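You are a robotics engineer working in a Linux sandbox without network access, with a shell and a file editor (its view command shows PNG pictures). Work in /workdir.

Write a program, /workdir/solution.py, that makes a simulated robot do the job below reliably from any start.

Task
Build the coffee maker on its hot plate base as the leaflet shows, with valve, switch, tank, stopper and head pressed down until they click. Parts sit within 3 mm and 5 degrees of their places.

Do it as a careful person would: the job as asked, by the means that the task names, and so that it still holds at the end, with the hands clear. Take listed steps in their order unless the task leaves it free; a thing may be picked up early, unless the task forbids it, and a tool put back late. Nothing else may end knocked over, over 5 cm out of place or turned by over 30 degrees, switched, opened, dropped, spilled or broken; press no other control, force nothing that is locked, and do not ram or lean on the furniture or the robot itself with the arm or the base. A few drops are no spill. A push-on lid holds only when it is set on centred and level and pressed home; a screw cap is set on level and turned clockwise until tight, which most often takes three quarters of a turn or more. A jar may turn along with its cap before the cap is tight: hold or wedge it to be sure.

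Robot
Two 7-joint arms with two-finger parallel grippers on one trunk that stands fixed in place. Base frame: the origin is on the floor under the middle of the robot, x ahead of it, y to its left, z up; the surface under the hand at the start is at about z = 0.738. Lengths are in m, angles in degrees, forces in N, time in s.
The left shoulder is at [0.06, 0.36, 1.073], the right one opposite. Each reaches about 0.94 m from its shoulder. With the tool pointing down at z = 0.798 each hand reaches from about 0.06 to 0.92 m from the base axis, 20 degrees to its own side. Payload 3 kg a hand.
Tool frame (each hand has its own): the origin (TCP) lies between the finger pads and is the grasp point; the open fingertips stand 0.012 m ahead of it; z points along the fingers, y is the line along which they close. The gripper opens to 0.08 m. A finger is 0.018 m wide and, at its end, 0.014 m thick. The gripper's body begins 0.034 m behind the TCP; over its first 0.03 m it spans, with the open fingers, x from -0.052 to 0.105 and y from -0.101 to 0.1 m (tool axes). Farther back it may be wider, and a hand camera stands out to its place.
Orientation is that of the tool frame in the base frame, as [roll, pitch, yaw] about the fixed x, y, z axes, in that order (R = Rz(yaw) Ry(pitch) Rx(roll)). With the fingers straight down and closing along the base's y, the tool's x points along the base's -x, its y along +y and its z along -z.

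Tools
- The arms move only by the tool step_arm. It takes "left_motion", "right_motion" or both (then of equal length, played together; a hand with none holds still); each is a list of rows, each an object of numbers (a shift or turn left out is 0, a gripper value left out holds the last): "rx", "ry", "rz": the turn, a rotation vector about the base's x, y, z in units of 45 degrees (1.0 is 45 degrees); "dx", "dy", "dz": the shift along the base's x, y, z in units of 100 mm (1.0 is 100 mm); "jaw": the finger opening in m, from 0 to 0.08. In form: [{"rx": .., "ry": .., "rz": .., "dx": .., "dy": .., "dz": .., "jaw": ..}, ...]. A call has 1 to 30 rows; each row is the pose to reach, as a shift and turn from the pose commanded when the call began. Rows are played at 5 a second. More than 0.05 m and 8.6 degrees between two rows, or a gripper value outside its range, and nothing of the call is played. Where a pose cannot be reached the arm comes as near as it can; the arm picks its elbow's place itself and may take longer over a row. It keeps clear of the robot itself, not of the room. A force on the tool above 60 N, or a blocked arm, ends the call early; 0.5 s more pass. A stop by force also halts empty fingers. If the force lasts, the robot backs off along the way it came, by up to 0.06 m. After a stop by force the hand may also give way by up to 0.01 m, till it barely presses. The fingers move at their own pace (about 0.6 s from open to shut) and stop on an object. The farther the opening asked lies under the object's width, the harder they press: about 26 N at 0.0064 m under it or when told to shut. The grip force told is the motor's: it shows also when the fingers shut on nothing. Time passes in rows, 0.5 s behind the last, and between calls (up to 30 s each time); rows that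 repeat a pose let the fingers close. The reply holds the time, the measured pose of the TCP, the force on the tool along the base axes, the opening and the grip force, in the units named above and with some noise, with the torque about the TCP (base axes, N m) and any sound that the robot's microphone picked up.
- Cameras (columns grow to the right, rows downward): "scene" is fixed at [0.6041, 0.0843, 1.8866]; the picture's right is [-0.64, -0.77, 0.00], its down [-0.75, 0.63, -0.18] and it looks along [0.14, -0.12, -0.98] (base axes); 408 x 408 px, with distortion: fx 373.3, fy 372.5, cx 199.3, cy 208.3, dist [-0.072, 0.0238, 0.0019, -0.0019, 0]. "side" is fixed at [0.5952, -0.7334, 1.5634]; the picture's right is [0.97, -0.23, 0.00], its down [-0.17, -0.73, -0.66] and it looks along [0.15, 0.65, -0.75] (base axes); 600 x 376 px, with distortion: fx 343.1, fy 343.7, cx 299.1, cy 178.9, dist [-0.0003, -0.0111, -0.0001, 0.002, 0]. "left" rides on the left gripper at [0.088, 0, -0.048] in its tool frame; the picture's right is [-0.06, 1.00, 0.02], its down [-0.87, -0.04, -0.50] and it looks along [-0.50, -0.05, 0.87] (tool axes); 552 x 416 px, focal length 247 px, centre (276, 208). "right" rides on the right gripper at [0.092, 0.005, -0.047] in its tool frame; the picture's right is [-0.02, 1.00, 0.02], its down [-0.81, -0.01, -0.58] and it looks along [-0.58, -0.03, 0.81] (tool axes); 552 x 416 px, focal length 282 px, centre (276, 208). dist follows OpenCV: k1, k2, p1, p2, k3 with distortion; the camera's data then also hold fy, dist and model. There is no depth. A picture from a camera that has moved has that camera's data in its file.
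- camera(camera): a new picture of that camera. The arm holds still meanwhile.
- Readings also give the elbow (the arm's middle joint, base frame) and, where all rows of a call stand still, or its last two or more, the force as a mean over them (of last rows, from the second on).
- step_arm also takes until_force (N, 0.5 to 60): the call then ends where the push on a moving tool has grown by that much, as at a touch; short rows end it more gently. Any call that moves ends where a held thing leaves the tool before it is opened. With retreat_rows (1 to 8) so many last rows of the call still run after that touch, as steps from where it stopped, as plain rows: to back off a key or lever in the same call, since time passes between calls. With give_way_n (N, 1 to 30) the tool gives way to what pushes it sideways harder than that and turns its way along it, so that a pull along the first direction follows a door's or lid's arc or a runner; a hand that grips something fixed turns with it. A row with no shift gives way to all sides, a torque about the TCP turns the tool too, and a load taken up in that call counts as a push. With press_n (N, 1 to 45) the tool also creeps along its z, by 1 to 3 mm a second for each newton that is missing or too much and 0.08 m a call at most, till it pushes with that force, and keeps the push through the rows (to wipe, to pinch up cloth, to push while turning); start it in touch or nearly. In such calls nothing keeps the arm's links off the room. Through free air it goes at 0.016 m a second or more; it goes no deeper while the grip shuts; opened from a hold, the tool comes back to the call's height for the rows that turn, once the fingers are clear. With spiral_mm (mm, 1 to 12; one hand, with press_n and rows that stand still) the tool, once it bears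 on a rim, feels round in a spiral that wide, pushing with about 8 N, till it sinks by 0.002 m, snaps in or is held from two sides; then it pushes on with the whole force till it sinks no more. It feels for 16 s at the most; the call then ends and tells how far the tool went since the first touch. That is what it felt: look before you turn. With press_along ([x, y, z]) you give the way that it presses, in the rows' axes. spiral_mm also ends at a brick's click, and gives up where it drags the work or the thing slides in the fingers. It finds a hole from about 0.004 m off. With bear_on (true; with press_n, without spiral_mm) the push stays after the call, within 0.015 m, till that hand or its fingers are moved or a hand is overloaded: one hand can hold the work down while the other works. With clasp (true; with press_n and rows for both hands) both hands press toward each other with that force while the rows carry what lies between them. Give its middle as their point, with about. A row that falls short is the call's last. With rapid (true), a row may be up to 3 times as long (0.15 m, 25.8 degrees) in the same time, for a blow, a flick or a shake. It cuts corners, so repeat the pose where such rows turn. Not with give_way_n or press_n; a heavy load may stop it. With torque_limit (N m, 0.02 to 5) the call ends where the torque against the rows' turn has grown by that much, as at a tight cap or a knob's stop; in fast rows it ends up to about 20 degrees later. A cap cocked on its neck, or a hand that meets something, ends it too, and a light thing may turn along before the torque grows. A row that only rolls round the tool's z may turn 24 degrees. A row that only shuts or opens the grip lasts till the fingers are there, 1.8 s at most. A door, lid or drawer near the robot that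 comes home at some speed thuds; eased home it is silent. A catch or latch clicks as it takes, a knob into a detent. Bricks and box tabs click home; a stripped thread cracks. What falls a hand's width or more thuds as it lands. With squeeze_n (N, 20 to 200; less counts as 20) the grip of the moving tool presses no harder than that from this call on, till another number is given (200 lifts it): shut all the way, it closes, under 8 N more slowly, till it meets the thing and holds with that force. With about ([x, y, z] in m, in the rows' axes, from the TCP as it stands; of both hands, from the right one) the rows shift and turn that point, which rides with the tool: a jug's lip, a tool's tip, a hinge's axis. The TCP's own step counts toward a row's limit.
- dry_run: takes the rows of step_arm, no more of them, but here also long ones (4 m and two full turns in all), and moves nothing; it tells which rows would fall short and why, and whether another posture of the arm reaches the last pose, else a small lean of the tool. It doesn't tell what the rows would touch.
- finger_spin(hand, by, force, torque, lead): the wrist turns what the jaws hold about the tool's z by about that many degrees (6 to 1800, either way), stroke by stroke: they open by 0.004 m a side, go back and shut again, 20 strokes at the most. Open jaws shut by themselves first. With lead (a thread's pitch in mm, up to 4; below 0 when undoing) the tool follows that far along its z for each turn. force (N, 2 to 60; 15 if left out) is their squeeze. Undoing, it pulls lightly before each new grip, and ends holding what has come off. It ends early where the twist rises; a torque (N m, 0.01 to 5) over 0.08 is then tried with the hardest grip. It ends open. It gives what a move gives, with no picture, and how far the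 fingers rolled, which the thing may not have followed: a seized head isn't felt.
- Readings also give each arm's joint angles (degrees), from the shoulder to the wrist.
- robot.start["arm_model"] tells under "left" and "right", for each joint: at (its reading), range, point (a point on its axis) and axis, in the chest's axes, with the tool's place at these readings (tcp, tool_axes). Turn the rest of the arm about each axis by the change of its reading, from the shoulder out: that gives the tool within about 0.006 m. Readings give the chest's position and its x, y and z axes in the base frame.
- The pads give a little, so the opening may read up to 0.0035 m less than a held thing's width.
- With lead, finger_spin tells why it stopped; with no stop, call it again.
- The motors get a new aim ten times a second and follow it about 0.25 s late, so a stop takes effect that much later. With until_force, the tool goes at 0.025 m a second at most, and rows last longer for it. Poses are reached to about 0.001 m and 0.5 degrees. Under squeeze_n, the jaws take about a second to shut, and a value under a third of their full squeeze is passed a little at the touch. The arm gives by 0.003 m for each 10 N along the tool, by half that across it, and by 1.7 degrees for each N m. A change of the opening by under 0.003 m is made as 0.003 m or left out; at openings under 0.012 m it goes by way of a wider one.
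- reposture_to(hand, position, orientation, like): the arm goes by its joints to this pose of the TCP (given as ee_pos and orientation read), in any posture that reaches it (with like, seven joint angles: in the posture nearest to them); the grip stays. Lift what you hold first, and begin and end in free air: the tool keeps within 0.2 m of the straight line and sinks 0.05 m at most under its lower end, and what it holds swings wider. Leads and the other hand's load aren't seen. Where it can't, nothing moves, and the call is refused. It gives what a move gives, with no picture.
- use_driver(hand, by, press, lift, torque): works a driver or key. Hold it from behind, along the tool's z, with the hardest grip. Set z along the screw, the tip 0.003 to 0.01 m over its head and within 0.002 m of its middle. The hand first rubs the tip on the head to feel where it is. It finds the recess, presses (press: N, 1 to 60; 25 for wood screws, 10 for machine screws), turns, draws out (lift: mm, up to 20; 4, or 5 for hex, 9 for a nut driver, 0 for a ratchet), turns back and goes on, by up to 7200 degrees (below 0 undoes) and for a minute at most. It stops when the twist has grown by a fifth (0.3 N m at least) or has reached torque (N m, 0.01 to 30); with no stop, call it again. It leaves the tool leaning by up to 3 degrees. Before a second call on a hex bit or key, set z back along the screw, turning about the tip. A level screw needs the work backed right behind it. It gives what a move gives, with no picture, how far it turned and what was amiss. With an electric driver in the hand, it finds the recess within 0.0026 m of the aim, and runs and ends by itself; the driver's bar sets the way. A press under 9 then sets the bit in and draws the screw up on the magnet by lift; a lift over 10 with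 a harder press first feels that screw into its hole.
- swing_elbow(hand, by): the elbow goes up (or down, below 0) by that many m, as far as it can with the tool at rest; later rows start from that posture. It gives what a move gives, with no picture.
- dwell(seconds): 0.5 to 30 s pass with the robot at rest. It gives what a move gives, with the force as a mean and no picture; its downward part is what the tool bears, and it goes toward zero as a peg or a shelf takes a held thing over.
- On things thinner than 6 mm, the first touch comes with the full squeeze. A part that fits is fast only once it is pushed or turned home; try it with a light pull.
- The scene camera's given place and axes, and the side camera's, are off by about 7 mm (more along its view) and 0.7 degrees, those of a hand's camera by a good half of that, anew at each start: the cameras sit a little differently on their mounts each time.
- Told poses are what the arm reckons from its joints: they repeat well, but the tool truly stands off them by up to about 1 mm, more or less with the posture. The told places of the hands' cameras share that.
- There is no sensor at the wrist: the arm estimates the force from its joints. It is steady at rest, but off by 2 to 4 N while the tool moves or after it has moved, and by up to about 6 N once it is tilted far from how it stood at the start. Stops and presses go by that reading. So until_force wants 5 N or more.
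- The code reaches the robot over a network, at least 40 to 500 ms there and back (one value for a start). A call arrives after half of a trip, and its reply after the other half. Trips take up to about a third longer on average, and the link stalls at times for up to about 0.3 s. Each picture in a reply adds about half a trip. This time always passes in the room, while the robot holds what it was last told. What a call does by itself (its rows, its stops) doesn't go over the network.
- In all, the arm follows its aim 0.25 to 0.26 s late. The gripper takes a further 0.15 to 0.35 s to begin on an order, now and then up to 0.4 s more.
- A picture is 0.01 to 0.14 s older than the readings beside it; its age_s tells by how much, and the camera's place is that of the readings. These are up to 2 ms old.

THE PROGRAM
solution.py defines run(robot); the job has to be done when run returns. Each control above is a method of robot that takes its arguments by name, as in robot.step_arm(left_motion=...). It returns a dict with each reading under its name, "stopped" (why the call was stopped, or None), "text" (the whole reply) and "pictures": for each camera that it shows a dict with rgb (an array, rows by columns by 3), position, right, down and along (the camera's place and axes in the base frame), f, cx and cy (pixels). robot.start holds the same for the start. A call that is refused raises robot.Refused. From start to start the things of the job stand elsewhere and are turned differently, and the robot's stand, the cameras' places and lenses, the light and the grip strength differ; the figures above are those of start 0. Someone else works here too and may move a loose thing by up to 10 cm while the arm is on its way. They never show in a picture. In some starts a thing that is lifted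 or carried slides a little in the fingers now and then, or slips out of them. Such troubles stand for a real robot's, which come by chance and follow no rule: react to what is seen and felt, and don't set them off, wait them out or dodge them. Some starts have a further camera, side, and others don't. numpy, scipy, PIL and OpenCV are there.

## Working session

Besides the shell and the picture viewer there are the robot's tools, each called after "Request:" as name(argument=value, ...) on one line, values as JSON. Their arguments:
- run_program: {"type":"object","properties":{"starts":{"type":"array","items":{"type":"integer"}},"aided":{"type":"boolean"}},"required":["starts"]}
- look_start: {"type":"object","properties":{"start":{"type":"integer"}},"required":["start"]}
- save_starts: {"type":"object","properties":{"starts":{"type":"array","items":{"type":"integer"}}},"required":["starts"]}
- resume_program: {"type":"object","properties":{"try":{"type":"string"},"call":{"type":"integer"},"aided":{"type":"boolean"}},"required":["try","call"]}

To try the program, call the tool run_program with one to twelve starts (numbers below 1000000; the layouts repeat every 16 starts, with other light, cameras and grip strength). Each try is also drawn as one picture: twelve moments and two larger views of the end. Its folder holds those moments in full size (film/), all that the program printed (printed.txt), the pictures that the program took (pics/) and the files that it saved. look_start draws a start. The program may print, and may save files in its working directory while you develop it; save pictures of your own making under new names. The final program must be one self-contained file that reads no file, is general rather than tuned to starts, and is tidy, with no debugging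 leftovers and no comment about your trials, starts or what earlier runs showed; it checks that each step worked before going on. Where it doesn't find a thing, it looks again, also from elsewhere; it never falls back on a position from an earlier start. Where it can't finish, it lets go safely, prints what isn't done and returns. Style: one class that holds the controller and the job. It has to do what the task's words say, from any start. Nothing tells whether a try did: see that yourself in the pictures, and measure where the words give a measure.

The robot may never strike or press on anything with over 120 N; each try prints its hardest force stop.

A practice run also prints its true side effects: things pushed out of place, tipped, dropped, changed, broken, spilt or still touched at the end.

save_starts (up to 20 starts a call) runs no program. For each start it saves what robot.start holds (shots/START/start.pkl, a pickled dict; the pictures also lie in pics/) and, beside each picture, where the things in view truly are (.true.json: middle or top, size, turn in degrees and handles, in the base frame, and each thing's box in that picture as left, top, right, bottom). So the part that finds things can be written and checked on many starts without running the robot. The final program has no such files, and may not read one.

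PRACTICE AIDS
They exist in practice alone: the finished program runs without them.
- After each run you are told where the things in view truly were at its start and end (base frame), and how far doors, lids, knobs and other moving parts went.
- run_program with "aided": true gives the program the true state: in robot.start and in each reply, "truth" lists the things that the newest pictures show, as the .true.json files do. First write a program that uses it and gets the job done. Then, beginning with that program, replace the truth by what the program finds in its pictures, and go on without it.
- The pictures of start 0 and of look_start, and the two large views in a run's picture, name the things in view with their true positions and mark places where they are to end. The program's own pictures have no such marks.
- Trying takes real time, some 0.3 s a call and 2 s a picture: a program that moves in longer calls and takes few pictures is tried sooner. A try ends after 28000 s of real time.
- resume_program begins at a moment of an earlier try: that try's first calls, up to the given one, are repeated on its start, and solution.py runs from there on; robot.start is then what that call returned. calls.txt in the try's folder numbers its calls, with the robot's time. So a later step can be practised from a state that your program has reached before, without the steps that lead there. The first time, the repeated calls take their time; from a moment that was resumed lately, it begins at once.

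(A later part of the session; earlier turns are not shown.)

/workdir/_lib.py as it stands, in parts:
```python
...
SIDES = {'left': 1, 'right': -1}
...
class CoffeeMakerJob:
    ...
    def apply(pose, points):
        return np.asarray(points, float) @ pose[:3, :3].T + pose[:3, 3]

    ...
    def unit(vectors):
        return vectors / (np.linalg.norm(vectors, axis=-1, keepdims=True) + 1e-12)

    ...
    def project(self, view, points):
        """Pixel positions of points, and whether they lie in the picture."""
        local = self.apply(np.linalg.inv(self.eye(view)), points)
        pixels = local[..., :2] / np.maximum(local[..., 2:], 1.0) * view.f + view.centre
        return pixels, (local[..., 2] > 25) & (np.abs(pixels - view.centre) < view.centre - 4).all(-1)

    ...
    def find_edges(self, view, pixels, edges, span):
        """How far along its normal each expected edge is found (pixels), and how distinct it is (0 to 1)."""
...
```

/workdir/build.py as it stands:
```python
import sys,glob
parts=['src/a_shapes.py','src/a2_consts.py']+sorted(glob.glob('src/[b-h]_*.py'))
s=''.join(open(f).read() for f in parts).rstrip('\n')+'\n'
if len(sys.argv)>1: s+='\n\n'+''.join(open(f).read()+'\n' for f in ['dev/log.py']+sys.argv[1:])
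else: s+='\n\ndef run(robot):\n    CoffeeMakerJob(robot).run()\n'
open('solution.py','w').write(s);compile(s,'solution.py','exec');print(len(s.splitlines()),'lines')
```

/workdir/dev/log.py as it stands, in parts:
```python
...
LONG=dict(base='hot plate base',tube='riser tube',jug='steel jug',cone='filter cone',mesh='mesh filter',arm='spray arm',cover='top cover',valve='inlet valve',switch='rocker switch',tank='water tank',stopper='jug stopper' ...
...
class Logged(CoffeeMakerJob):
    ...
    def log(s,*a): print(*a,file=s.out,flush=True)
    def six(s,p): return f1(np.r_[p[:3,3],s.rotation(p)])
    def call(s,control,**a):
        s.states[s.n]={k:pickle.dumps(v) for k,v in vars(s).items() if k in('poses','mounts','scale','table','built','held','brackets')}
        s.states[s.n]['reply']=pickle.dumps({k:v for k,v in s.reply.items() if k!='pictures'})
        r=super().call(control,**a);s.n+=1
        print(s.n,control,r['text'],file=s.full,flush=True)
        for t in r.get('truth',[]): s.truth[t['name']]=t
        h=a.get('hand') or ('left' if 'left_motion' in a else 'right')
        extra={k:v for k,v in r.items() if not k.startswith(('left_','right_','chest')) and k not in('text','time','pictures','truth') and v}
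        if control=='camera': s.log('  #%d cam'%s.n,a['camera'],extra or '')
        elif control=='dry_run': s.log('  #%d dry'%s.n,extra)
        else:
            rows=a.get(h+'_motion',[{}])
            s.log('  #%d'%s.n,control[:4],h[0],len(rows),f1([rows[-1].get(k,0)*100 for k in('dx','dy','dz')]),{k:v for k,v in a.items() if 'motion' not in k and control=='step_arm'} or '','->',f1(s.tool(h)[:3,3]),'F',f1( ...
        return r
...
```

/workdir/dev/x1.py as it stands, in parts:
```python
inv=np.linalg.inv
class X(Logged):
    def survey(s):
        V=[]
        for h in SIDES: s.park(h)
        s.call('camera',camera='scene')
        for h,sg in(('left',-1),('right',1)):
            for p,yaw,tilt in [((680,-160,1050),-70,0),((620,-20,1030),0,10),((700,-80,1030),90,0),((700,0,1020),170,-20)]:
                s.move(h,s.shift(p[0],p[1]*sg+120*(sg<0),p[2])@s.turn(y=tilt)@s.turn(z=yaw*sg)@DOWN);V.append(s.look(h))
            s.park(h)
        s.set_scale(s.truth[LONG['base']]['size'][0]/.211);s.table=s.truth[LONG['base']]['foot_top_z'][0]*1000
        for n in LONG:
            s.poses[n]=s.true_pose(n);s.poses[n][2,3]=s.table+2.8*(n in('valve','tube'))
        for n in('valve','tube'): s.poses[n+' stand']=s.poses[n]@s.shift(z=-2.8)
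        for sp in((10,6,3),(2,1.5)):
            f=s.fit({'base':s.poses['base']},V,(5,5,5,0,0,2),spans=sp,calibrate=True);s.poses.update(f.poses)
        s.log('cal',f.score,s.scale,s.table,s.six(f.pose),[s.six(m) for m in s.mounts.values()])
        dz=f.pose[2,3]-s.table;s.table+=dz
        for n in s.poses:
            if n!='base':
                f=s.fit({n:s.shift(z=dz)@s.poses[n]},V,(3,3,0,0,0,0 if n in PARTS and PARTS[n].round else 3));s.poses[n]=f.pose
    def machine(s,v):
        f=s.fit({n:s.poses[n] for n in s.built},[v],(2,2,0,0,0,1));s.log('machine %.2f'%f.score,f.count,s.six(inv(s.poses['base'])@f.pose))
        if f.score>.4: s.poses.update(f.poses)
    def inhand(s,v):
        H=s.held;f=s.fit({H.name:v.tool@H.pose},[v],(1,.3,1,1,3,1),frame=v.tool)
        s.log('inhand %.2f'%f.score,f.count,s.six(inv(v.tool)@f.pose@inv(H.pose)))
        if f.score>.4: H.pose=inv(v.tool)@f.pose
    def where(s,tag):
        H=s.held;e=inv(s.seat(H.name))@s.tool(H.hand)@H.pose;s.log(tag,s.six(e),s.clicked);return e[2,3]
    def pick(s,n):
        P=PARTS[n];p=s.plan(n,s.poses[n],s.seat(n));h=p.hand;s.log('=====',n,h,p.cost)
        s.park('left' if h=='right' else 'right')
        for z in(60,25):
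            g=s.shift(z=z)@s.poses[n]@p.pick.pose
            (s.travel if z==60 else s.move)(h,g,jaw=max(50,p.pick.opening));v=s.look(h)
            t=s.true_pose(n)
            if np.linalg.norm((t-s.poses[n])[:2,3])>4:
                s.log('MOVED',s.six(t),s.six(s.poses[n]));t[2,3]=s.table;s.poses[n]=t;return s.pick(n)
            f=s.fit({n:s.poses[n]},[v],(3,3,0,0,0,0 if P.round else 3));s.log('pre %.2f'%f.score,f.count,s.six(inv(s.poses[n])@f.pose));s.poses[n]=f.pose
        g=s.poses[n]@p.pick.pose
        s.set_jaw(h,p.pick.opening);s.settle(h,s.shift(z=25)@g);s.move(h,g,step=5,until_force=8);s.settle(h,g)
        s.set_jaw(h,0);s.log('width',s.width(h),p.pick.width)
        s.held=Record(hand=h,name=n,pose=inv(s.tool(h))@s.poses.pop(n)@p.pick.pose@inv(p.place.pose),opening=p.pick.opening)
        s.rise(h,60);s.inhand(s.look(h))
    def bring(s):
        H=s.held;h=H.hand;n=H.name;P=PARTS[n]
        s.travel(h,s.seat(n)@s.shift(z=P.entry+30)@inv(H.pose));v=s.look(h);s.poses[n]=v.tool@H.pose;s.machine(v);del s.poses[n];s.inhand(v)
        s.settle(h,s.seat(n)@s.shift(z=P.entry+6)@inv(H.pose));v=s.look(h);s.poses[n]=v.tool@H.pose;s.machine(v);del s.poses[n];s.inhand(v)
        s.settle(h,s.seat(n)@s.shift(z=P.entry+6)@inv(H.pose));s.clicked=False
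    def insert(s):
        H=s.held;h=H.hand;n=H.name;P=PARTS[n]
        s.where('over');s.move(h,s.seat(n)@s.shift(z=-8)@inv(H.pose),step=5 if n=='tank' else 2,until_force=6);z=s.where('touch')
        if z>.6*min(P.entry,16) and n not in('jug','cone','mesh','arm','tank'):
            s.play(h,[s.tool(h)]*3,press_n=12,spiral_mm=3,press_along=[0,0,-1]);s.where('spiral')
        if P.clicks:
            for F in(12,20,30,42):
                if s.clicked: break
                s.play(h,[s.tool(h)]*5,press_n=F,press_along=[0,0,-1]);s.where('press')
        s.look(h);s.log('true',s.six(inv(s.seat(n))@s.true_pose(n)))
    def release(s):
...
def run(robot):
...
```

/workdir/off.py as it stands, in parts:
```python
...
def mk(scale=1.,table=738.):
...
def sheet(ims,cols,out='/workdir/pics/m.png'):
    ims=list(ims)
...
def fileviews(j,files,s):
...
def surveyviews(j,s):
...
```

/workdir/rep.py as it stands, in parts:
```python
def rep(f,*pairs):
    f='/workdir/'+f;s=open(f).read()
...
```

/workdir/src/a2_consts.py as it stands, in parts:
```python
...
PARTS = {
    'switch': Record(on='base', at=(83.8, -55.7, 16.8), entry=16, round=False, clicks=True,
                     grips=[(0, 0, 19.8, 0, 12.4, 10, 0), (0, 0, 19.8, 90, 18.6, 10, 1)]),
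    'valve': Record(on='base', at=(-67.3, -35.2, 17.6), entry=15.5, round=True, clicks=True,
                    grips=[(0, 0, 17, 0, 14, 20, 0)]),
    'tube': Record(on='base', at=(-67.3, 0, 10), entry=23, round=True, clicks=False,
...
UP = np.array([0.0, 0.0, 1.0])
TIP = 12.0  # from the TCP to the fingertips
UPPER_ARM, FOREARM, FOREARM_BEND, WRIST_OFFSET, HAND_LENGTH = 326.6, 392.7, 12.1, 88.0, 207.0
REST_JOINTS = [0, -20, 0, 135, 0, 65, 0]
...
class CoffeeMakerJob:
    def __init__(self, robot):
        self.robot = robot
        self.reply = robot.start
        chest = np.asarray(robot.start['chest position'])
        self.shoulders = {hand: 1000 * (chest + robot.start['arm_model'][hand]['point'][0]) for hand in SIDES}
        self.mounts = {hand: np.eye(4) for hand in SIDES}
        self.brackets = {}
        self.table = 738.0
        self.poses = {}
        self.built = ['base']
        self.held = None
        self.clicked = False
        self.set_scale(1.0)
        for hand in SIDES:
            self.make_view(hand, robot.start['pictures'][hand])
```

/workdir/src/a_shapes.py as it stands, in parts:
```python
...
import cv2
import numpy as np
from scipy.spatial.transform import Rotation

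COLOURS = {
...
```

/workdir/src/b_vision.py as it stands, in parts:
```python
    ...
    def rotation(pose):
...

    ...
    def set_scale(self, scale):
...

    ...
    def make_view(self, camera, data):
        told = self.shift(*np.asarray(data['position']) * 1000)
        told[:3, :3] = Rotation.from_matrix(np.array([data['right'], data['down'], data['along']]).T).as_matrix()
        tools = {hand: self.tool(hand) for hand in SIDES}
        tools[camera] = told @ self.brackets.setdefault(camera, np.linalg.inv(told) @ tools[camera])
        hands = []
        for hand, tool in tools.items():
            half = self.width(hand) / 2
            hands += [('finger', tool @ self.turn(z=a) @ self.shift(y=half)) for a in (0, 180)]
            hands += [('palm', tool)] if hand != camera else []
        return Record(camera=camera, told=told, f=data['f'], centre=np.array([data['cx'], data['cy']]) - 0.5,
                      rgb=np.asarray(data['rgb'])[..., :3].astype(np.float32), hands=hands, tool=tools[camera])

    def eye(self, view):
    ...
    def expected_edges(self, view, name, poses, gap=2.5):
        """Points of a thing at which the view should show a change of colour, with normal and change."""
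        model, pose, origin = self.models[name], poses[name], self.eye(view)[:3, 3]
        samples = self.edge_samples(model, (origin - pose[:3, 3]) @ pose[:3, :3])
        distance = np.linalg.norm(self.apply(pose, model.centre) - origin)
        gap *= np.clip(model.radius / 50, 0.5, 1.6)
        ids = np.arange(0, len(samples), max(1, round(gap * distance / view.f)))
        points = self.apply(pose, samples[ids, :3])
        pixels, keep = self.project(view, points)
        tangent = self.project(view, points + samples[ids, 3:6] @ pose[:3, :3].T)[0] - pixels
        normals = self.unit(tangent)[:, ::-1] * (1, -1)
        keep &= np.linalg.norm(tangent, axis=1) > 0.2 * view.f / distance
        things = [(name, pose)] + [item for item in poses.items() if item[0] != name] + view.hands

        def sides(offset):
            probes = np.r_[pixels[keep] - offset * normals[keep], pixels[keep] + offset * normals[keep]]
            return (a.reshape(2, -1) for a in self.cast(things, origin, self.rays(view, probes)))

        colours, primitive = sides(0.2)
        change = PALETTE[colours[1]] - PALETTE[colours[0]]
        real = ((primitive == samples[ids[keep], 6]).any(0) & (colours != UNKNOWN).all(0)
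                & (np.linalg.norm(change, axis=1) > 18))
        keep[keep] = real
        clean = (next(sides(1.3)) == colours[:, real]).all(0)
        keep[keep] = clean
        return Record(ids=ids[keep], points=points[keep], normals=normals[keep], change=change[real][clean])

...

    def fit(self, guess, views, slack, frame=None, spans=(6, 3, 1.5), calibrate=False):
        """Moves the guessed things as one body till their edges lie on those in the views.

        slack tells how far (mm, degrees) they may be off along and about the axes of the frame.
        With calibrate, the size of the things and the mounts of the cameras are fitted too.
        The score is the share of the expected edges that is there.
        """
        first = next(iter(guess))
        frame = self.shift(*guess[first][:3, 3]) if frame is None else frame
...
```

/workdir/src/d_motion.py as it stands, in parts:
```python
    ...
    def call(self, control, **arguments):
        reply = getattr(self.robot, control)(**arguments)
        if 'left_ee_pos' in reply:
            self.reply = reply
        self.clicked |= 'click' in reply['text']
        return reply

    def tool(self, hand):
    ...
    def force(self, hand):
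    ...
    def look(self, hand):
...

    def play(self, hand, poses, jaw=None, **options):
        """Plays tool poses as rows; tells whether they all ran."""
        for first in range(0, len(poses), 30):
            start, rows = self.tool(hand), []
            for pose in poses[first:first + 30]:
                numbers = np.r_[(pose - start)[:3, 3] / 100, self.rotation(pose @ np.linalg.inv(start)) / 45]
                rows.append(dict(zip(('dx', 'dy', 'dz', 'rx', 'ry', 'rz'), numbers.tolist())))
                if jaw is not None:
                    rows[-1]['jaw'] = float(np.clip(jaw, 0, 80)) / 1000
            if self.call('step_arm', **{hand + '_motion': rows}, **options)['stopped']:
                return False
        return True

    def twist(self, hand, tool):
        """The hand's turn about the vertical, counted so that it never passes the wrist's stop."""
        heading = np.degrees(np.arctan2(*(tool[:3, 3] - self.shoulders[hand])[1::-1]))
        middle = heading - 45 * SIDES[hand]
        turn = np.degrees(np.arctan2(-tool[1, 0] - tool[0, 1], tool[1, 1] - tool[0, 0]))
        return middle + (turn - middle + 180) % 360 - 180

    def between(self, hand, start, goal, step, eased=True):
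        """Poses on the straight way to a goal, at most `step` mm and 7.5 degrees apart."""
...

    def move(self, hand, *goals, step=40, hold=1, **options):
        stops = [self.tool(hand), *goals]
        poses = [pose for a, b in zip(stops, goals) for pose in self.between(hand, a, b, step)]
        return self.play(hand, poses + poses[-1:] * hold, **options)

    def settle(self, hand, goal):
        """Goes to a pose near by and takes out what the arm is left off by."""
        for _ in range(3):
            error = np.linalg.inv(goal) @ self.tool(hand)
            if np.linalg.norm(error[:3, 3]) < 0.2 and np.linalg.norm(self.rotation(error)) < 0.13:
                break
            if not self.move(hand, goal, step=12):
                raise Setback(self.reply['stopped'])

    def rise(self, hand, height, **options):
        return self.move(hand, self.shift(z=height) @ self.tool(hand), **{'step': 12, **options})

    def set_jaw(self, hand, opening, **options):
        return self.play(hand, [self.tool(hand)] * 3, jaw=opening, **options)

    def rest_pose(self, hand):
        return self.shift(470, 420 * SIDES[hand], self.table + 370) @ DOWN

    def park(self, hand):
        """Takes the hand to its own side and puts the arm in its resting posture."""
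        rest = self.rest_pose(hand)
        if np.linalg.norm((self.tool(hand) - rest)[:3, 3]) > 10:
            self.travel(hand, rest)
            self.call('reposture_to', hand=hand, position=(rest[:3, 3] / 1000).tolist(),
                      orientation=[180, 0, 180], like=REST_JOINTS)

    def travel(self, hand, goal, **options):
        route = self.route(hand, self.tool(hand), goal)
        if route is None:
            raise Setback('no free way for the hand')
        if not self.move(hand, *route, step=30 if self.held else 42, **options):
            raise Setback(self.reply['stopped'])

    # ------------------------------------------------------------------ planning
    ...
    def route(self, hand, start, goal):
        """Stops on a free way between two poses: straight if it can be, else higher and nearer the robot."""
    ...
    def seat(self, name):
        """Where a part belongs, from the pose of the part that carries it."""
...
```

```bash
cd /workdir && cat > t3.py <<'EOF'
from off import *
S,D=pickle.load(open('ba.pkl','rb'));ims=[]
for s,vi in((10,0),(0,1),(5,1),(8,7)):
    j=mk(D[s][0],D[s][1]);j.mounts=D[s][2];j.poses=D[s][3]
    v=fileviews(j,['runs/003_start10/pics/027_right.png'],10)[0] if s==10 else surveyviews(j,s)[vi]
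    for sg in(1,-1):
        c=j.project(v,j.apply(v.tool,[[0,sg*47,0]]))[0][0];k=5;o=c-48
        im=cv2.warpAffine(((v.rgb/255)**.55*255).astype(np.uint8),np.array([[k,0,-o[0]*k],[0,k,-o[1]*k]]),(480,480),flags=cv2.INTER_CUBIC)
        P=np.array(list(product((-9,9),(40*sg,54*sg),(-9,9.5))));px=(j.project(v,j.apply(v.tool,P))[0]-o)*k
        for a in range(8):
            for b in(1,2,4):
                if a&b: cv2.line(im,tuple((px[a]*16).astype(int)),tuple((px[a-b]*16).astype(int)),(255,255,0),1,cv2.LINE_AA,4)
        ims.append(im[::-1,::-1])
sheet(ims,4)
EOF
python3 t3.py
```

```text
(no output)
```

View /workdir/pics/m.png

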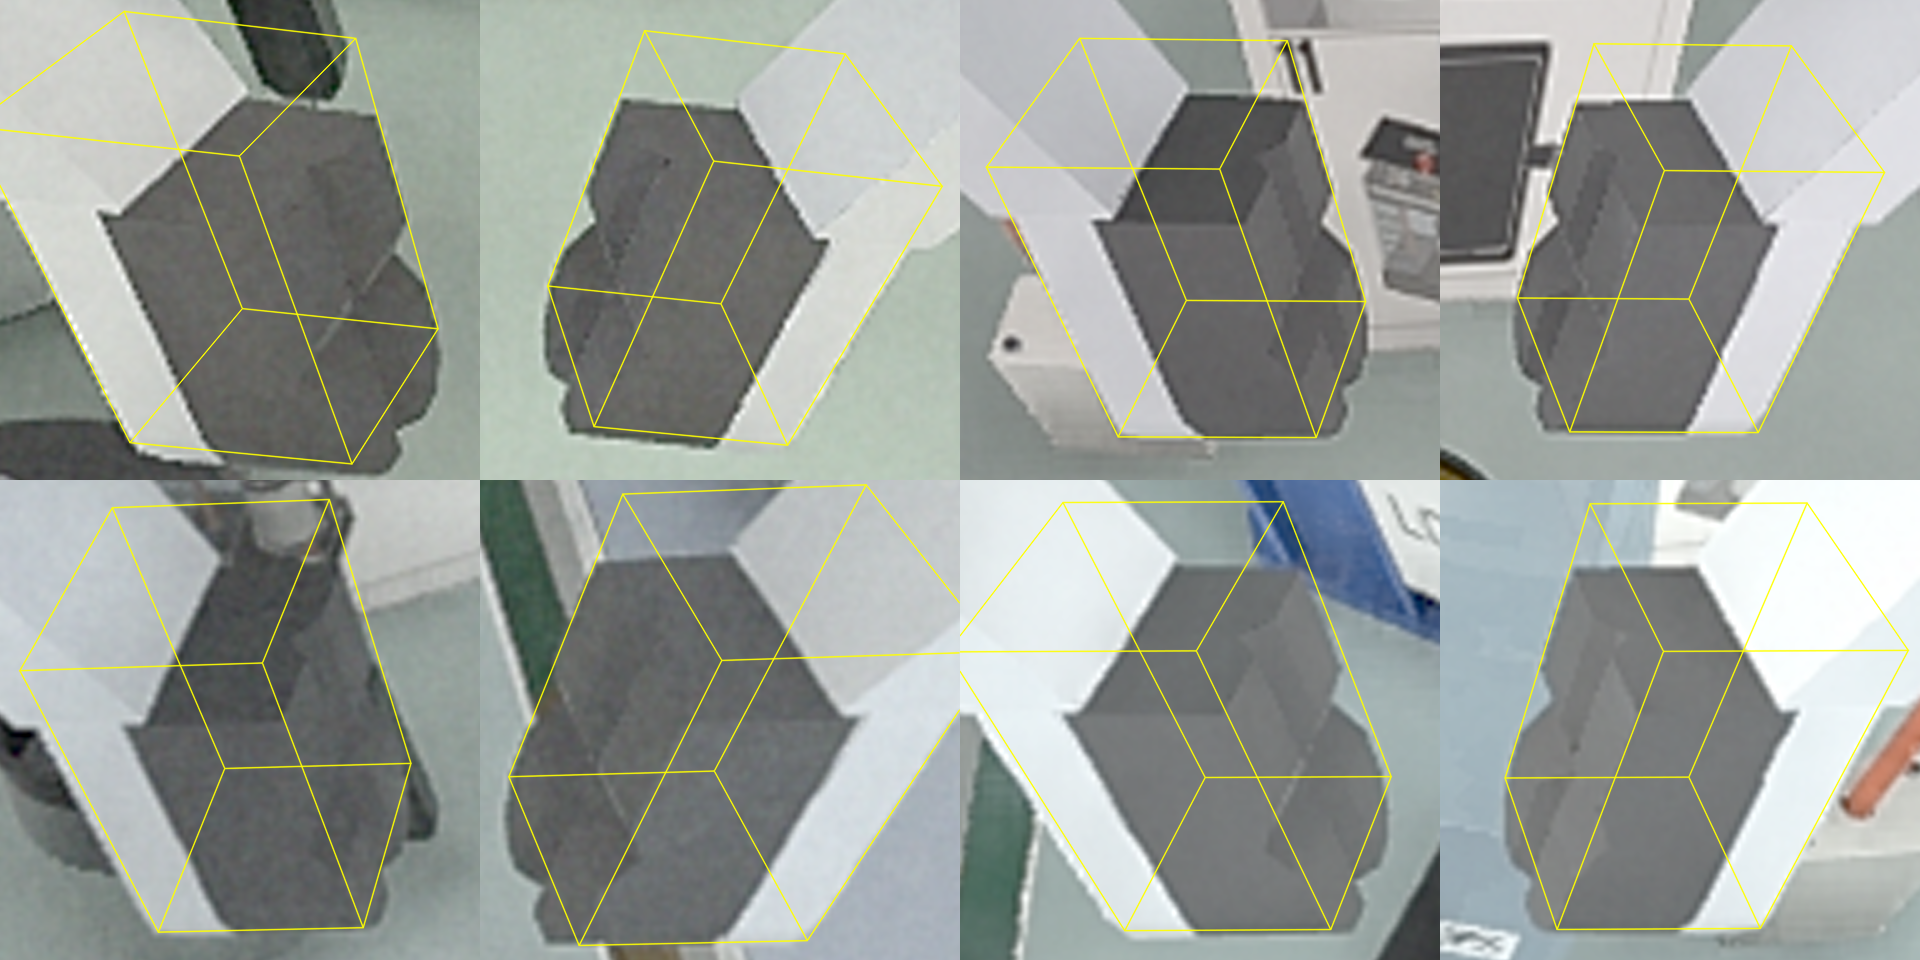

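```bash
cd /workdir && grep -nE "^[0-9]+ |heard" runs/008_start10/texts.txt | grep -B1 heard; cat > t3.py <<'EOF'
from off import *
from scipy.optimize import least_squares
S,D=pickle.load(open('ba.pkl','rb'))
def lines(p):
    y1,y2,y3,y4,zt,zb=p
    return [((8.5,y1,-2),(8.5,y2,8)),((-7,y3,-3.6),(7,y4,-3.6)),((-8.5,1.5,zt),(-8.5,6.5,zt)),((8.5,7,zb),(8.5,0.5,zb))]
p=np.array([9.3,9.3,8,8,-3.6,10.]);data=[]
for s in D:
    j=mk(D[s][0],D[s][1]);j.mounts=D[s][2];j.poses=D[s][3]
    if s==10: continue
    V=surveyviews(j,s)
    for h in SIDES: data.append((s,h,j,[v for v in V if v.camera==h],np.zeros(3)))
def geom(j,v,p,d):
    P=[];N=[]
    for sg in(1,-1):
        for a,b in lines(p):
            q=(np.linspace(a,b,6)+(0,40,0))*(1,sg,1)+d;px=j.project(v,j.apply(v.tool,q))[0];t=j.unit(px[-1]-px[0]);P.append(px);N.append(np.tile(sg*t[::-1]*(1,-1),(6,1)))
    return np.vstack(P),np.vstack(N)
for span in(4,2,2):
    obs=[]
    for s,h,j,V,d in data:
        px,n=geom(j,V[0],p,d);e=Record(normals=n,change=np.tile([100.,0,0],(len(n),1)))
        o,w=np.array([j.find_edges(v,px,e,span) for v in V]).transpose(1,0,2)
        obs.append((px+n*np.median(o,0)[:,None],n,w.mean(0)))
    def res(x): return np.concatenate([((geom(j,V[0],x[:6],x[6+3*i:9+3*i])[0]-o[0])*o[1]).sum(1)*o[2] for i,((s,h,j,V,d),o) in enumerate(zip(data,obs))]+[x[6:]*.5])
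    r=least_squares(res,np.r_[p,np.ravel([d[4] for d in data])],loss='soft_l1',f_scale=.3);p=r.x[:6]
    for i,d in enumerate(data): d[4][:]=r.x[6+3*i:9+3*i]
    print(p,np.std(r.fun),np.mean([o[2] for o in obs],0).reshape(-1,6).mean(1))
print(r.x[6:].reshape(-1,3).T, r.x[6:].reshape(-1,3).std(0));print(r.fun[:48*24].reshape(24,8,6).mean(0))
EOF
python3 t3.py
```

```text
804:54 step_arm time: 107.3
826:heard: snap
[ 9.2   9.36  8.56  8.44 -4.09 10.25] 0.5015672578586559 [0.38 0.28 0.18 0.38 0.38 0.26 0.17 0.39]
[ 9.24  9.34  8.62  8.6  -3.88 10.35] 0.26314006590467415 [0.32 0.25 0.13 0.3  0.32 0.24 0.15 0.3 ]
[ 9.4   9.39  8.58  8.69 -3.68 10.47] 0.21544702894479212 [0.34 0.26 0.13 0.31 0.34 0.25 0.13 0.3 ]
[[-0.7   0.97 -0.73 -1.36 -0.5   0.79  1.07  0.79  0.64  0.09 -0.17  0.25  1.02  0.37  0.91  0.31 -0.76  1.3  -0.81 -0.75 -1.51 -0.34 -1.18  0.39]
 [ 0.3   0.1  -0.4  -0.12  0.29  0.46 -0.41 -0.47  0.01  0.38  0.41 -0.6  -0.18  0.21  0.57  0.54  0.21  0.09 -0.08 -0.15 -0.06  0.38 -0.06 -0.24]
 [-0.39 -0.51 -0.36  0.41  0.56  0.22  0.21  0.09  0.48  0.28 -0.43 -0.   -0.83 -0.54  0.06  0.44  1.07 -0.47 -0.56 -0.02  0.22  0.73 -0.06  0.98]] [0.83 0.33 0.5 ]
[[ 0.02  0.03  0.03  0.02  0.    0.01]
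 [-0.02 -0.07 -0.07 -0.06 -0.05 -0.02]
 [-0.01 -0.    0.02  0.06 -0.02 -0.01]
 [ 0.06  0.02 -0.02 -0.02 -0.01 -0.02]
 [-0.08 -0.07 -0.12 -0.01 -0.03  0.01]
 [-0.02 -0.04 -0.04 -0.03 -0.01 -0.03]
 [ 0.03  0.04  0.    0.02  0.05  0.05]
 [ 0.   -0.01 -0.02 -0.02 -0.05 -0.06]]
```

```bash
cd /workdir && sed -i 's/np.tile(\[100.,0,0\]/np.tile([-100.,0,0]/' t3.py && python3 t3.py | head -7
```

```text
[ 9.86  9.81  9.14  9.12 -4.17 11.4 ] 0.48902554417304267 [1.   0.39 0.36 0.93 1.   0.23 0.39 0.91]
[ 9.95  9.91  8.58  8.59 -3.6  12.18] 0.22048639328729455 [1.   1.   0.89 0.96 1.   0.95 0.83 0.95]
[ 9.95  9.92  8.56  8.56 -3.58 12.2 ] 0.2257304866050267 [1.   1.   0.9  0.97 1.   0.95 0.84 0.95]
[[-0.39 -1.06 -0.29 -0.1   0.29  0.16 -0.88 -0.36 -0.73 -0.55 -0.75 -0.36 -0.56 -1.58 -0.68 -0.32 -0.01 -0.22 -0.47 -0.02 -0.48 -0.32 -0.55 -0.98]
 [ 0.25  0.11 -0.36 -0.17  0.2  -0.57 -0.47  0.16 -0.44 -0.44 -0.38  0.23 -0.19  0.16  0.05 -0.47  0.16 -0.02 -0.11 -0.12 -0.19  0.05  0.05 -0.35]
 [-1.62 -1.58 -1.33 -1.13 -0.19 -2.21 -0.94 -1.61 -0.9  -1.9  -0.78 -1.73 -1.16 -1.59 -1.65 -1.64 -1.89 -1.6  -1.42 -1.19 -1.05 -1.59 -1.16 -0.6 ]] [0.4  0.26 0.45]
[[-0.03  0.01  0.    0.04  0.02 -0.02]
```

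```bash
cd /workdir
python3 - <<'EOF'
from rep import rep
s=open('src/b_vision.py').read()
a=s.index("    def fit(self")
s=s[:a]+'''    def match(self, view, points, edges, span):
        """Finds edges near the given points, with the pixels that they move by per mm and per change of mount."""
        offset, distinct = self.find_edges(view, self.project(view, points)[0], edges, span)
        local = self.apply(inv(self.eye(view)), points)
        pull = np.c_[edges.normals, -(edges.normals * local[:, :2]).sum(1) / local[:, 2]] * view.f / local[:, 2:]
        return Record(offset=offset, distinct=distinct, pull=pull @ self.eye(view)[:3, :3].T,
                      mount=-np.c_[pull, np.radians(np.cross(local, pull))])

    @staticmethod
    def solve(rows, matches, span, slack, total):
        """One robust least-squares step, and the share of the edges that agree with it."""
        rows, step = np.vstack(rows), np.zeros(len(slack))
        offsets, weights = np.hstack([(match.offset, match.distinct) for match in matches])
        for width in (span, span / 2, span / 3):
            weighted = rows.T * (weights / (1 + ((offsets - rows @ step) / width) ** 2) ** 2)
            step = np.linalg.solve(weighted @ rows + np.diag(slack ** -2), weighted @ offsets - total / slack ** 2)
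        return step, float(np.mean(weights * (np.abs(offsets - rows @ step) < 1.2)))

    def fit(self, guess, views, slack, frame=None, spans=(6, 3, 1.5)):
        """Moves the guessed things as one body till their edges lie on those in the views.

        slack tells how far (mm, degrees) they may be off along and about the axes of the frame.
        The score is the share of the expected edges that is there.
        """
        first = next(iter(guess))
        frame = self.shift(*guess[first][:3, 3]) if frame is None else frame
        total, poses, axes = np.zeros(6), dict(guess), frame[:3, :3]
        score = count = 0
        for span in spans:
            scene = {**self.poses, **poses}
            sets = [(view, self.expected_edges(view, name, scene)) for view in views for name in poses]
            sets = [(view, edges) for view, edges in sets if len(edges.points)]
            count = sum(len(edges.points) for _, edges in sets)
            if count < 8:
                return Record(poses=poses, pose=poses[first], score=0.0, count=count)
            for _ in range(4):
                pivot = frame[:3, 3] + axes @ total[:3]
                matches = [self.match(view, edges.points, edges, span) for view, edges in sets]
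                rows = [np.c_[match.pull @ axes, np.radians(np.cross(edges.points - pivot, match.pull)) @ axes]
                        for match, (_, edges) in zip(matches, sets)]
                step, score = self.solve(rows, matches, span, np.add(slack, 1e-4), total)
                total += step
                change = self.shift(*pivot + axes @ step[:3]) @ self.turn(*axes @ step[3:]) @ self.shift(*-pivot)
                poses = {name: change @ pose for name, pose in poses.items()}
                for _, edges in sets:
                    edges.points = self.apply(change, edges.points)
        return Record(poses=poses, pose=poses[first], score=score, count=count)

    def pad_edges(self, view):
        """The edges of the dark finger pads, which show how the camera sits on the hand."""
        points, normals = [], []
        for side, ends in product((1, -1), PAD_EDGES):
            line = self.apply(view.tool, (np.linspace(*ends, 5) + (0, view.opening / 2, 0)) * (1, side, 1))
            pixels = self.project(view, line)[0]
            points += list(line)
            normals += [side * self.unit(pixels[-1] - pixels[0])[::-1] * (1, -1)] * len(line)
        return Record(points=np.array(points), normals=np.array(normals), change=np.tile([-100, 0, 0], (len(points), 1)))

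    def calibrate(self, views, names, spans):
        """Fits the cameras' mounts, the table's height and the parts' size, along with the parts' places."""
        slack = np.r_[np.tile([4, 4, 5, 0.4, 0.4, 0.4], 2), 8, 0.03, np.tile([5, 5, 3], len(names))]
        total, score = np.zeros(len(slack)), 0
        for span in spans:
            rows, matches = [], []
            for view, name in product(views, [None] + names):
                edges = self.expected_edges(view, name, self.poses) if name else self.pad_edges(view)
                if not len(edges.points):
                    continue
                match = self.match(view, edges.points, edges, span)
                row = np.zeros((len(edges.points), len(slack)))
                row[:, :12] = np.hstack([match.mount * (hand == view.camera) for hand in SIDES])
                if name:
                    lever, at = edges.points - self.poses[name][:3, 3], 14 + 3 * names.index(name)
                    row[:, 12], row[:, 13] = match.pull[:, 2], (match.pull * lever).sum(1)
                    row[:, at:at + 3] = np.c_[match.pull[:, :2], np.radians(np.cross(lever, match.pull)[:, 2])]
                rows.append(row)
                matches.append(match)
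            step, score = self.solve(rows, matches, span, slack, total)
            total += step
            for hand, change in zip(SIDES, step[:12].reshape(2, 6)):
                self.mounts[hand] = self.mounts[hand] @ self.shift(*change[:3]) @ self.turn(*change[3:])
            self.table += step[12]
            self.set_scale(self.scale * (1 + step[13]))
            self.poses = {name: self.shift(z=step[12]) @ pose for name, pose in self.poses.items()}
            for name, (x, y, turn) in zip(names, step[14:].reshape(-1, 3)):
                self.poses[name] = self.shift(x, y) @ self.poses[name] @ self.turn(z=turn)
        return score

'''
open('src/b_vision.py','w').write(s)
rep('src/b_vision.py',"""        tools[camera] = told @ self.brackets.setdefault(camera, np.linalg.inv(told) @ tools[camera])
""","""        self.brackets.setdefault(camera, []).append(inv(told) @ tools[camera])
        tools[camera] = told @ np.median(self.brackets[camera], axis=0)
""","hands=hands, tool=tools[camera])","hands=hands, tool=tools[camera],\n                      opening=self.width(camera))",
"""            hands += [('palm', tool)] if hand != camera else []
""","""            hands += [('palm', tool)] if hand != camera else []
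        if self.held:
            hands.append((self.held.name, tools[self.held.hand] @ self.held.pose))
""","[item for item in poses.items() if item[0] != name] + view.hands","[item for item in [*poses.items(), *view.hands] if item[0] != name]")
rep('src/a_shapes.py',"import numpy as np\n","import numpy as np\nfrom numpy.linalg import inv\n")
rep('src/a2_consts.py',"TIP = 12.0  # from the TCP to the fingertips\n","""TIP = 11.3  # from the TCP to the fingertips
PAD_EDGES = [((8.05, 9.94, -3.4), (8.05, 9.94, 6.6)), ((-7.4, 8.56, -4.95), (6.6, 8.56, -4.95)),
             ((-8.95, 1.5, -4.93), (-8.95, 6.5, -4.93)), ((8.05, 7, 10.85), (8.05, 0.5, 10.85))]
""","        self.brackets = {}\n","        self.aims = {hand: self.tool(hand) for hand in SIDES}\n        self.brackets = {}\n")
s=open('src/d_motion.py').read()
a=s.index("    def play(");b=s.index("    def twist(")
s=s[:a]+'''    def play(self, hand, poses, jaw=None, **options):
        """Plays tool poses as rows and keeps track of the commanded pose; tells whether they all ran."""
        for first in range(0, len(poses), 30):
            start, rows, batch = self.aims[hand], [], poses[first:first + 30]
            for pose in batch:
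                numbers = np.r_[(pose - start)[:3, 3] / 100, self.rotation(pose @ inv(start)) / 45]
                rows.append(dict(zip(('dx', 'dy', 'dz', 'rx', 'ry', 'rz'), numbers.round(6).tolist())))
                if jaw is not None:
                    rows[-1]['jaw'] = float(np.clip(jaw, 0, 80)) / 1000
            stopped = self.call('step_arm', **{hand + '_motion': rows}, **options)['stopped']
            self.aims[hand] = self.tool(hand) if stopped or 'measured one' in self.reply['text'] else batch[-1]
            if stopped and "row's line" in stopped:
                line = np.linspace([start] + batch[:-1], batch, 50).reshape(-1, 4, 4)
                self.aims[hand] = line[np.linalg.norm((line - self.tool(hand))[:, :3, 3], axis=1).argmin()]
            if stopped:
                return False
        return True

'''+s[b:]
a=s.index("    def move(");b=s.index("    def rest_pose(")
s=s[:a]+'''    def move(self, hand, *goals, step=40, hold=1, **options):
        stops = [self.aims[hand], *goals]
        poses = [pose for a, b in zip(stops, goals) for pose in self.between(hand, a, b, step)]
        return self.play(hand, poses + poses[-1:] * hold, **options)

    def lower(self, hand, goal, steps=3):
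        """Comes down onto a pose in short steps, each of which takes out what the arm is off by."""
        drop = self.aims[hand][2, 3] - goal[2, 3]
        shift, turn = np.zeros(3), np.zeros(3)
        for height in np.linspace(min(drop, 2.5 * steps), 0, steps + 1)[1:]:
            aim = self.turn(*turn) @ goal
            aim[:3, 3] = goal[:3, 3] + shift + height * UP
            if not self.move(hand, aim, step=5, until_force=8):
                return False
            shift += 0.7 * ((goal - self.tool(hand))[:3, 3] + height * UP)
            turn += 0.5 * self.rotation(goal @ inv(self.tool(hand)))
        return True

    def rise(self, hand, height, **options):
        return self.move(hand, self.shift(z=height) @ self.aims[hand], **{'step': 12, **options})

    def set_jaw(self, hand, opening, **options):
        return self.play(hand, [self.aims[hand]] * 3, jaw=opening, **options)

    def press(self, hand, limit=50, travel=14):
        """Pushes straight down, harder step by step, till a click or the limit; then eases off."""
        start, idle = self.aims[hand], self.force(hand)
        inward = self.unit((self.shoulders[hand] - start[:3, 3]) * (1, 1, 0))
        push = np.zeros(3)
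        while not self.clicked and push[2] < limit - 3 and start[2, 3] - self.tool(hand)[2, 3] < travel:
            depth = 0.26 * min(11, limit - push[2])
            way = depth * (0.15 * inward - UP) + push * (0.12, 0.12, 0)
            if not self.move(hand, self.shift(*way) @ self.aims[hand], step=2, hold=2):
                break
            push = self.force(hand) - idle
        self.move(hand, self.shift(z=self.tool(hand)[2, 3] - start[2, 3]) @ start, step=6)

'''+s[b:]
s=s.replace("'click' in reply['text']","any(sound in str(reply.get('heard')) for sound in ('snap', 'click'))")
s=s.replace("like=REST_JOINTS)\n","like=REST_JOINTS)\n            self.aims[hand] = self.tool(hand)\n").replace("route = self.route(hand, self.tool(hand), goal)","route = self.route(hand, self.aims[hand], goal)")
open('src/d_motion.py','w').write(s)
import subprocess;subprocess.run("sed -i 's/np.linalg.inv(/inv(/g' src/b_vision.py src/d_motion.py",shell=True)
rep('dev/log.py',"('left_','right_','chest')","('left','right','chest')","'held','brackets')","'held','brackets','aims')",
"        if control=='camera'","        if 'stopped' in extra: extra['stopped']=extra['stopped'].split('): ',1)[-1].replace('the force on the tool changed by as much as was asked','TOUCH').split('; the commanded')[0]\n        if control=='camera'")
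rep('dev/x1.py',"""        for sp in((10,6,3),(2,1.5)):
            f=s.fit({'base':s.poses['base']},V,(5,5,5,0,0,2),spans=sp,calibrate=True);s.poses.update(f.poses)
        s.log('cal',f.score,s.scale,s.table,s.six(f.pose),[s.six(m) for m in s.mounts.values()])
        dz=f.pose[2,3]-s.table;s.table+=dz
        for n in s.poses:
            if n!='base':
                f=s.fit({n:s.shift(z=dz)@s.poses[n]},V,(3,3,0,0,0,0 if n in PARTS and PARTS[n].round else 3));s.poses[n]=f.pose
""","""        s.calibrate(V,[],(24,24,12,6,3));t=s.table
        f=s.calibrate(V,list(LONG),(6,4,3,2,1.5,1.5))
        s.log('cal',f,s.scale,s.table,t,[s.six(m) for m in s.mounts.values()])
""","s.settle(h,s.shift(z=25)@g);s.move(h,g,step=5,until_force=8);s.settle(h,g)","s.move(h,s.shift(z=22)@g);s.lower(h,g,2);s.log('at',s.six(inv(g)@s.tool(h)))",
"s.settle(h,s.seat(n)@s.shift(z=P.entry+6)@inv(H.pose));v=s.look(h);s.poses[n]=v.tool@H.pose;s.machine(v);del s.poses[n];s.inhand(v)","s.move(h,s.seat(n)@s.shift(z=P.entry+10)@inv(H.pose),step=8);v=s.look(h);s.machine(v);s.inhand(v)",
"v=s.look(h);s.poses[n]=v.tool@H.pose;s.machine(v);del s.poses[n];s.inhand(v)","v=s.look(h);s.machine(v);s.inhand(v)",
"s.settle(h,s.seat(n)@s.shift(z=P.entry+6)@inv(H.pose));s.clicked","s.lower(h,s.seat(n)@s.shift(z=P.entry+3)@inv(H.pose));s.clicked",
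"s.where('over');s.move(h,s.seat(n)@s.shift(z=-8)@inv(H.pose),step","z=s.where('over');s.rise(h,-z-8,step",
"s.play(h,[s.tool(h)]*3,press_n","s.play(h,[s.aims[h]]*3,press_n",
"""            for F in(12,20,30,42):
                if s.clicked: break
                s.play(h,[s.tool(h)]*5,press_n=F,press_along=[0,0,-1]);s.where('press')
""","""            s.press(h);s.where('press')
""")
EOF
python3 build.py dev/x1.py
```

```text
885 lines
```

Request:
run_program(starts=[10], aided=true)

```text
start 10: the program ran to its end; ended at 421 s after 218 calls; force stops 0; side effects: none; picture: runs/009_start10/film.png
truly, at the start (base frame, m): hot plate base middle [0.651, 0.054, 0.755], turned -90.0 degrees; riser tube middle [0.857, 0.046, 0.839], turned -89.0 degrees; steel jug middle [0.776, -0.159, 0.782], turned -79.0 degrees; filter cone middle [0.761, -0.333, 0.764], turned -75.0 degrees; mesh filter middle [0.619, -0.365, 0.762], turned -122.0 degrees; spray arm middle [0.578, -0.161, 0.743], turned -96.0 degrees; top cover middle [0.638, 0.444, 0.748], turned -92.0 degrees; inlet valve middle [0.599, 0.231, 0.755], turned -89.0 degrees; rocker switch middle [0.625, -0.11, 0.749], turned -105.0 degrees; water tank middle [0.746, 0.216, 0.813], turned -84.0 degrees; jug stopper middle [0.672, -0.2, 0.747], turned -72.0 degrees; brew head middle [0.806, 0.463, 0.759], turned -90.0 degrees; leaflet middle [0.96, -0.297, 0.865], turned -88.0 degrees
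truly, at the end (base frame, m): hot plate base middle [0.652, 0.055, 0.755], turned -90.0 degrees; riser tube middle [0.652, 0.122, 0.854], turned -152.0 degrees; steel jug middle [0.652, -0.006, 0.818], turned -91.0 degrees; filter cone middle [0.761, -0.333, 0.764], turned -75.0 degrees; mesh filter middle [0.619, -0.365, 0.762], turned -122.0 degrees; spray arm middle [0.578, -0.161, 0.743], turned -96.0 degrees; top cover middle [0.638, 0.444, 0.748], turned -92.0 degrees; rocker switch middle [0.596, -0.029, 0.768], turned -90.0 degrees; water tank middle [0.652, 0.122, 0.847], turned -90.0 degrees; jug stopper middle [0.652, 0.014, 0.868], turned 15.0 degrees; brew head middle [0.806, 0.463, 0.759], turned -90.0 degrees
```

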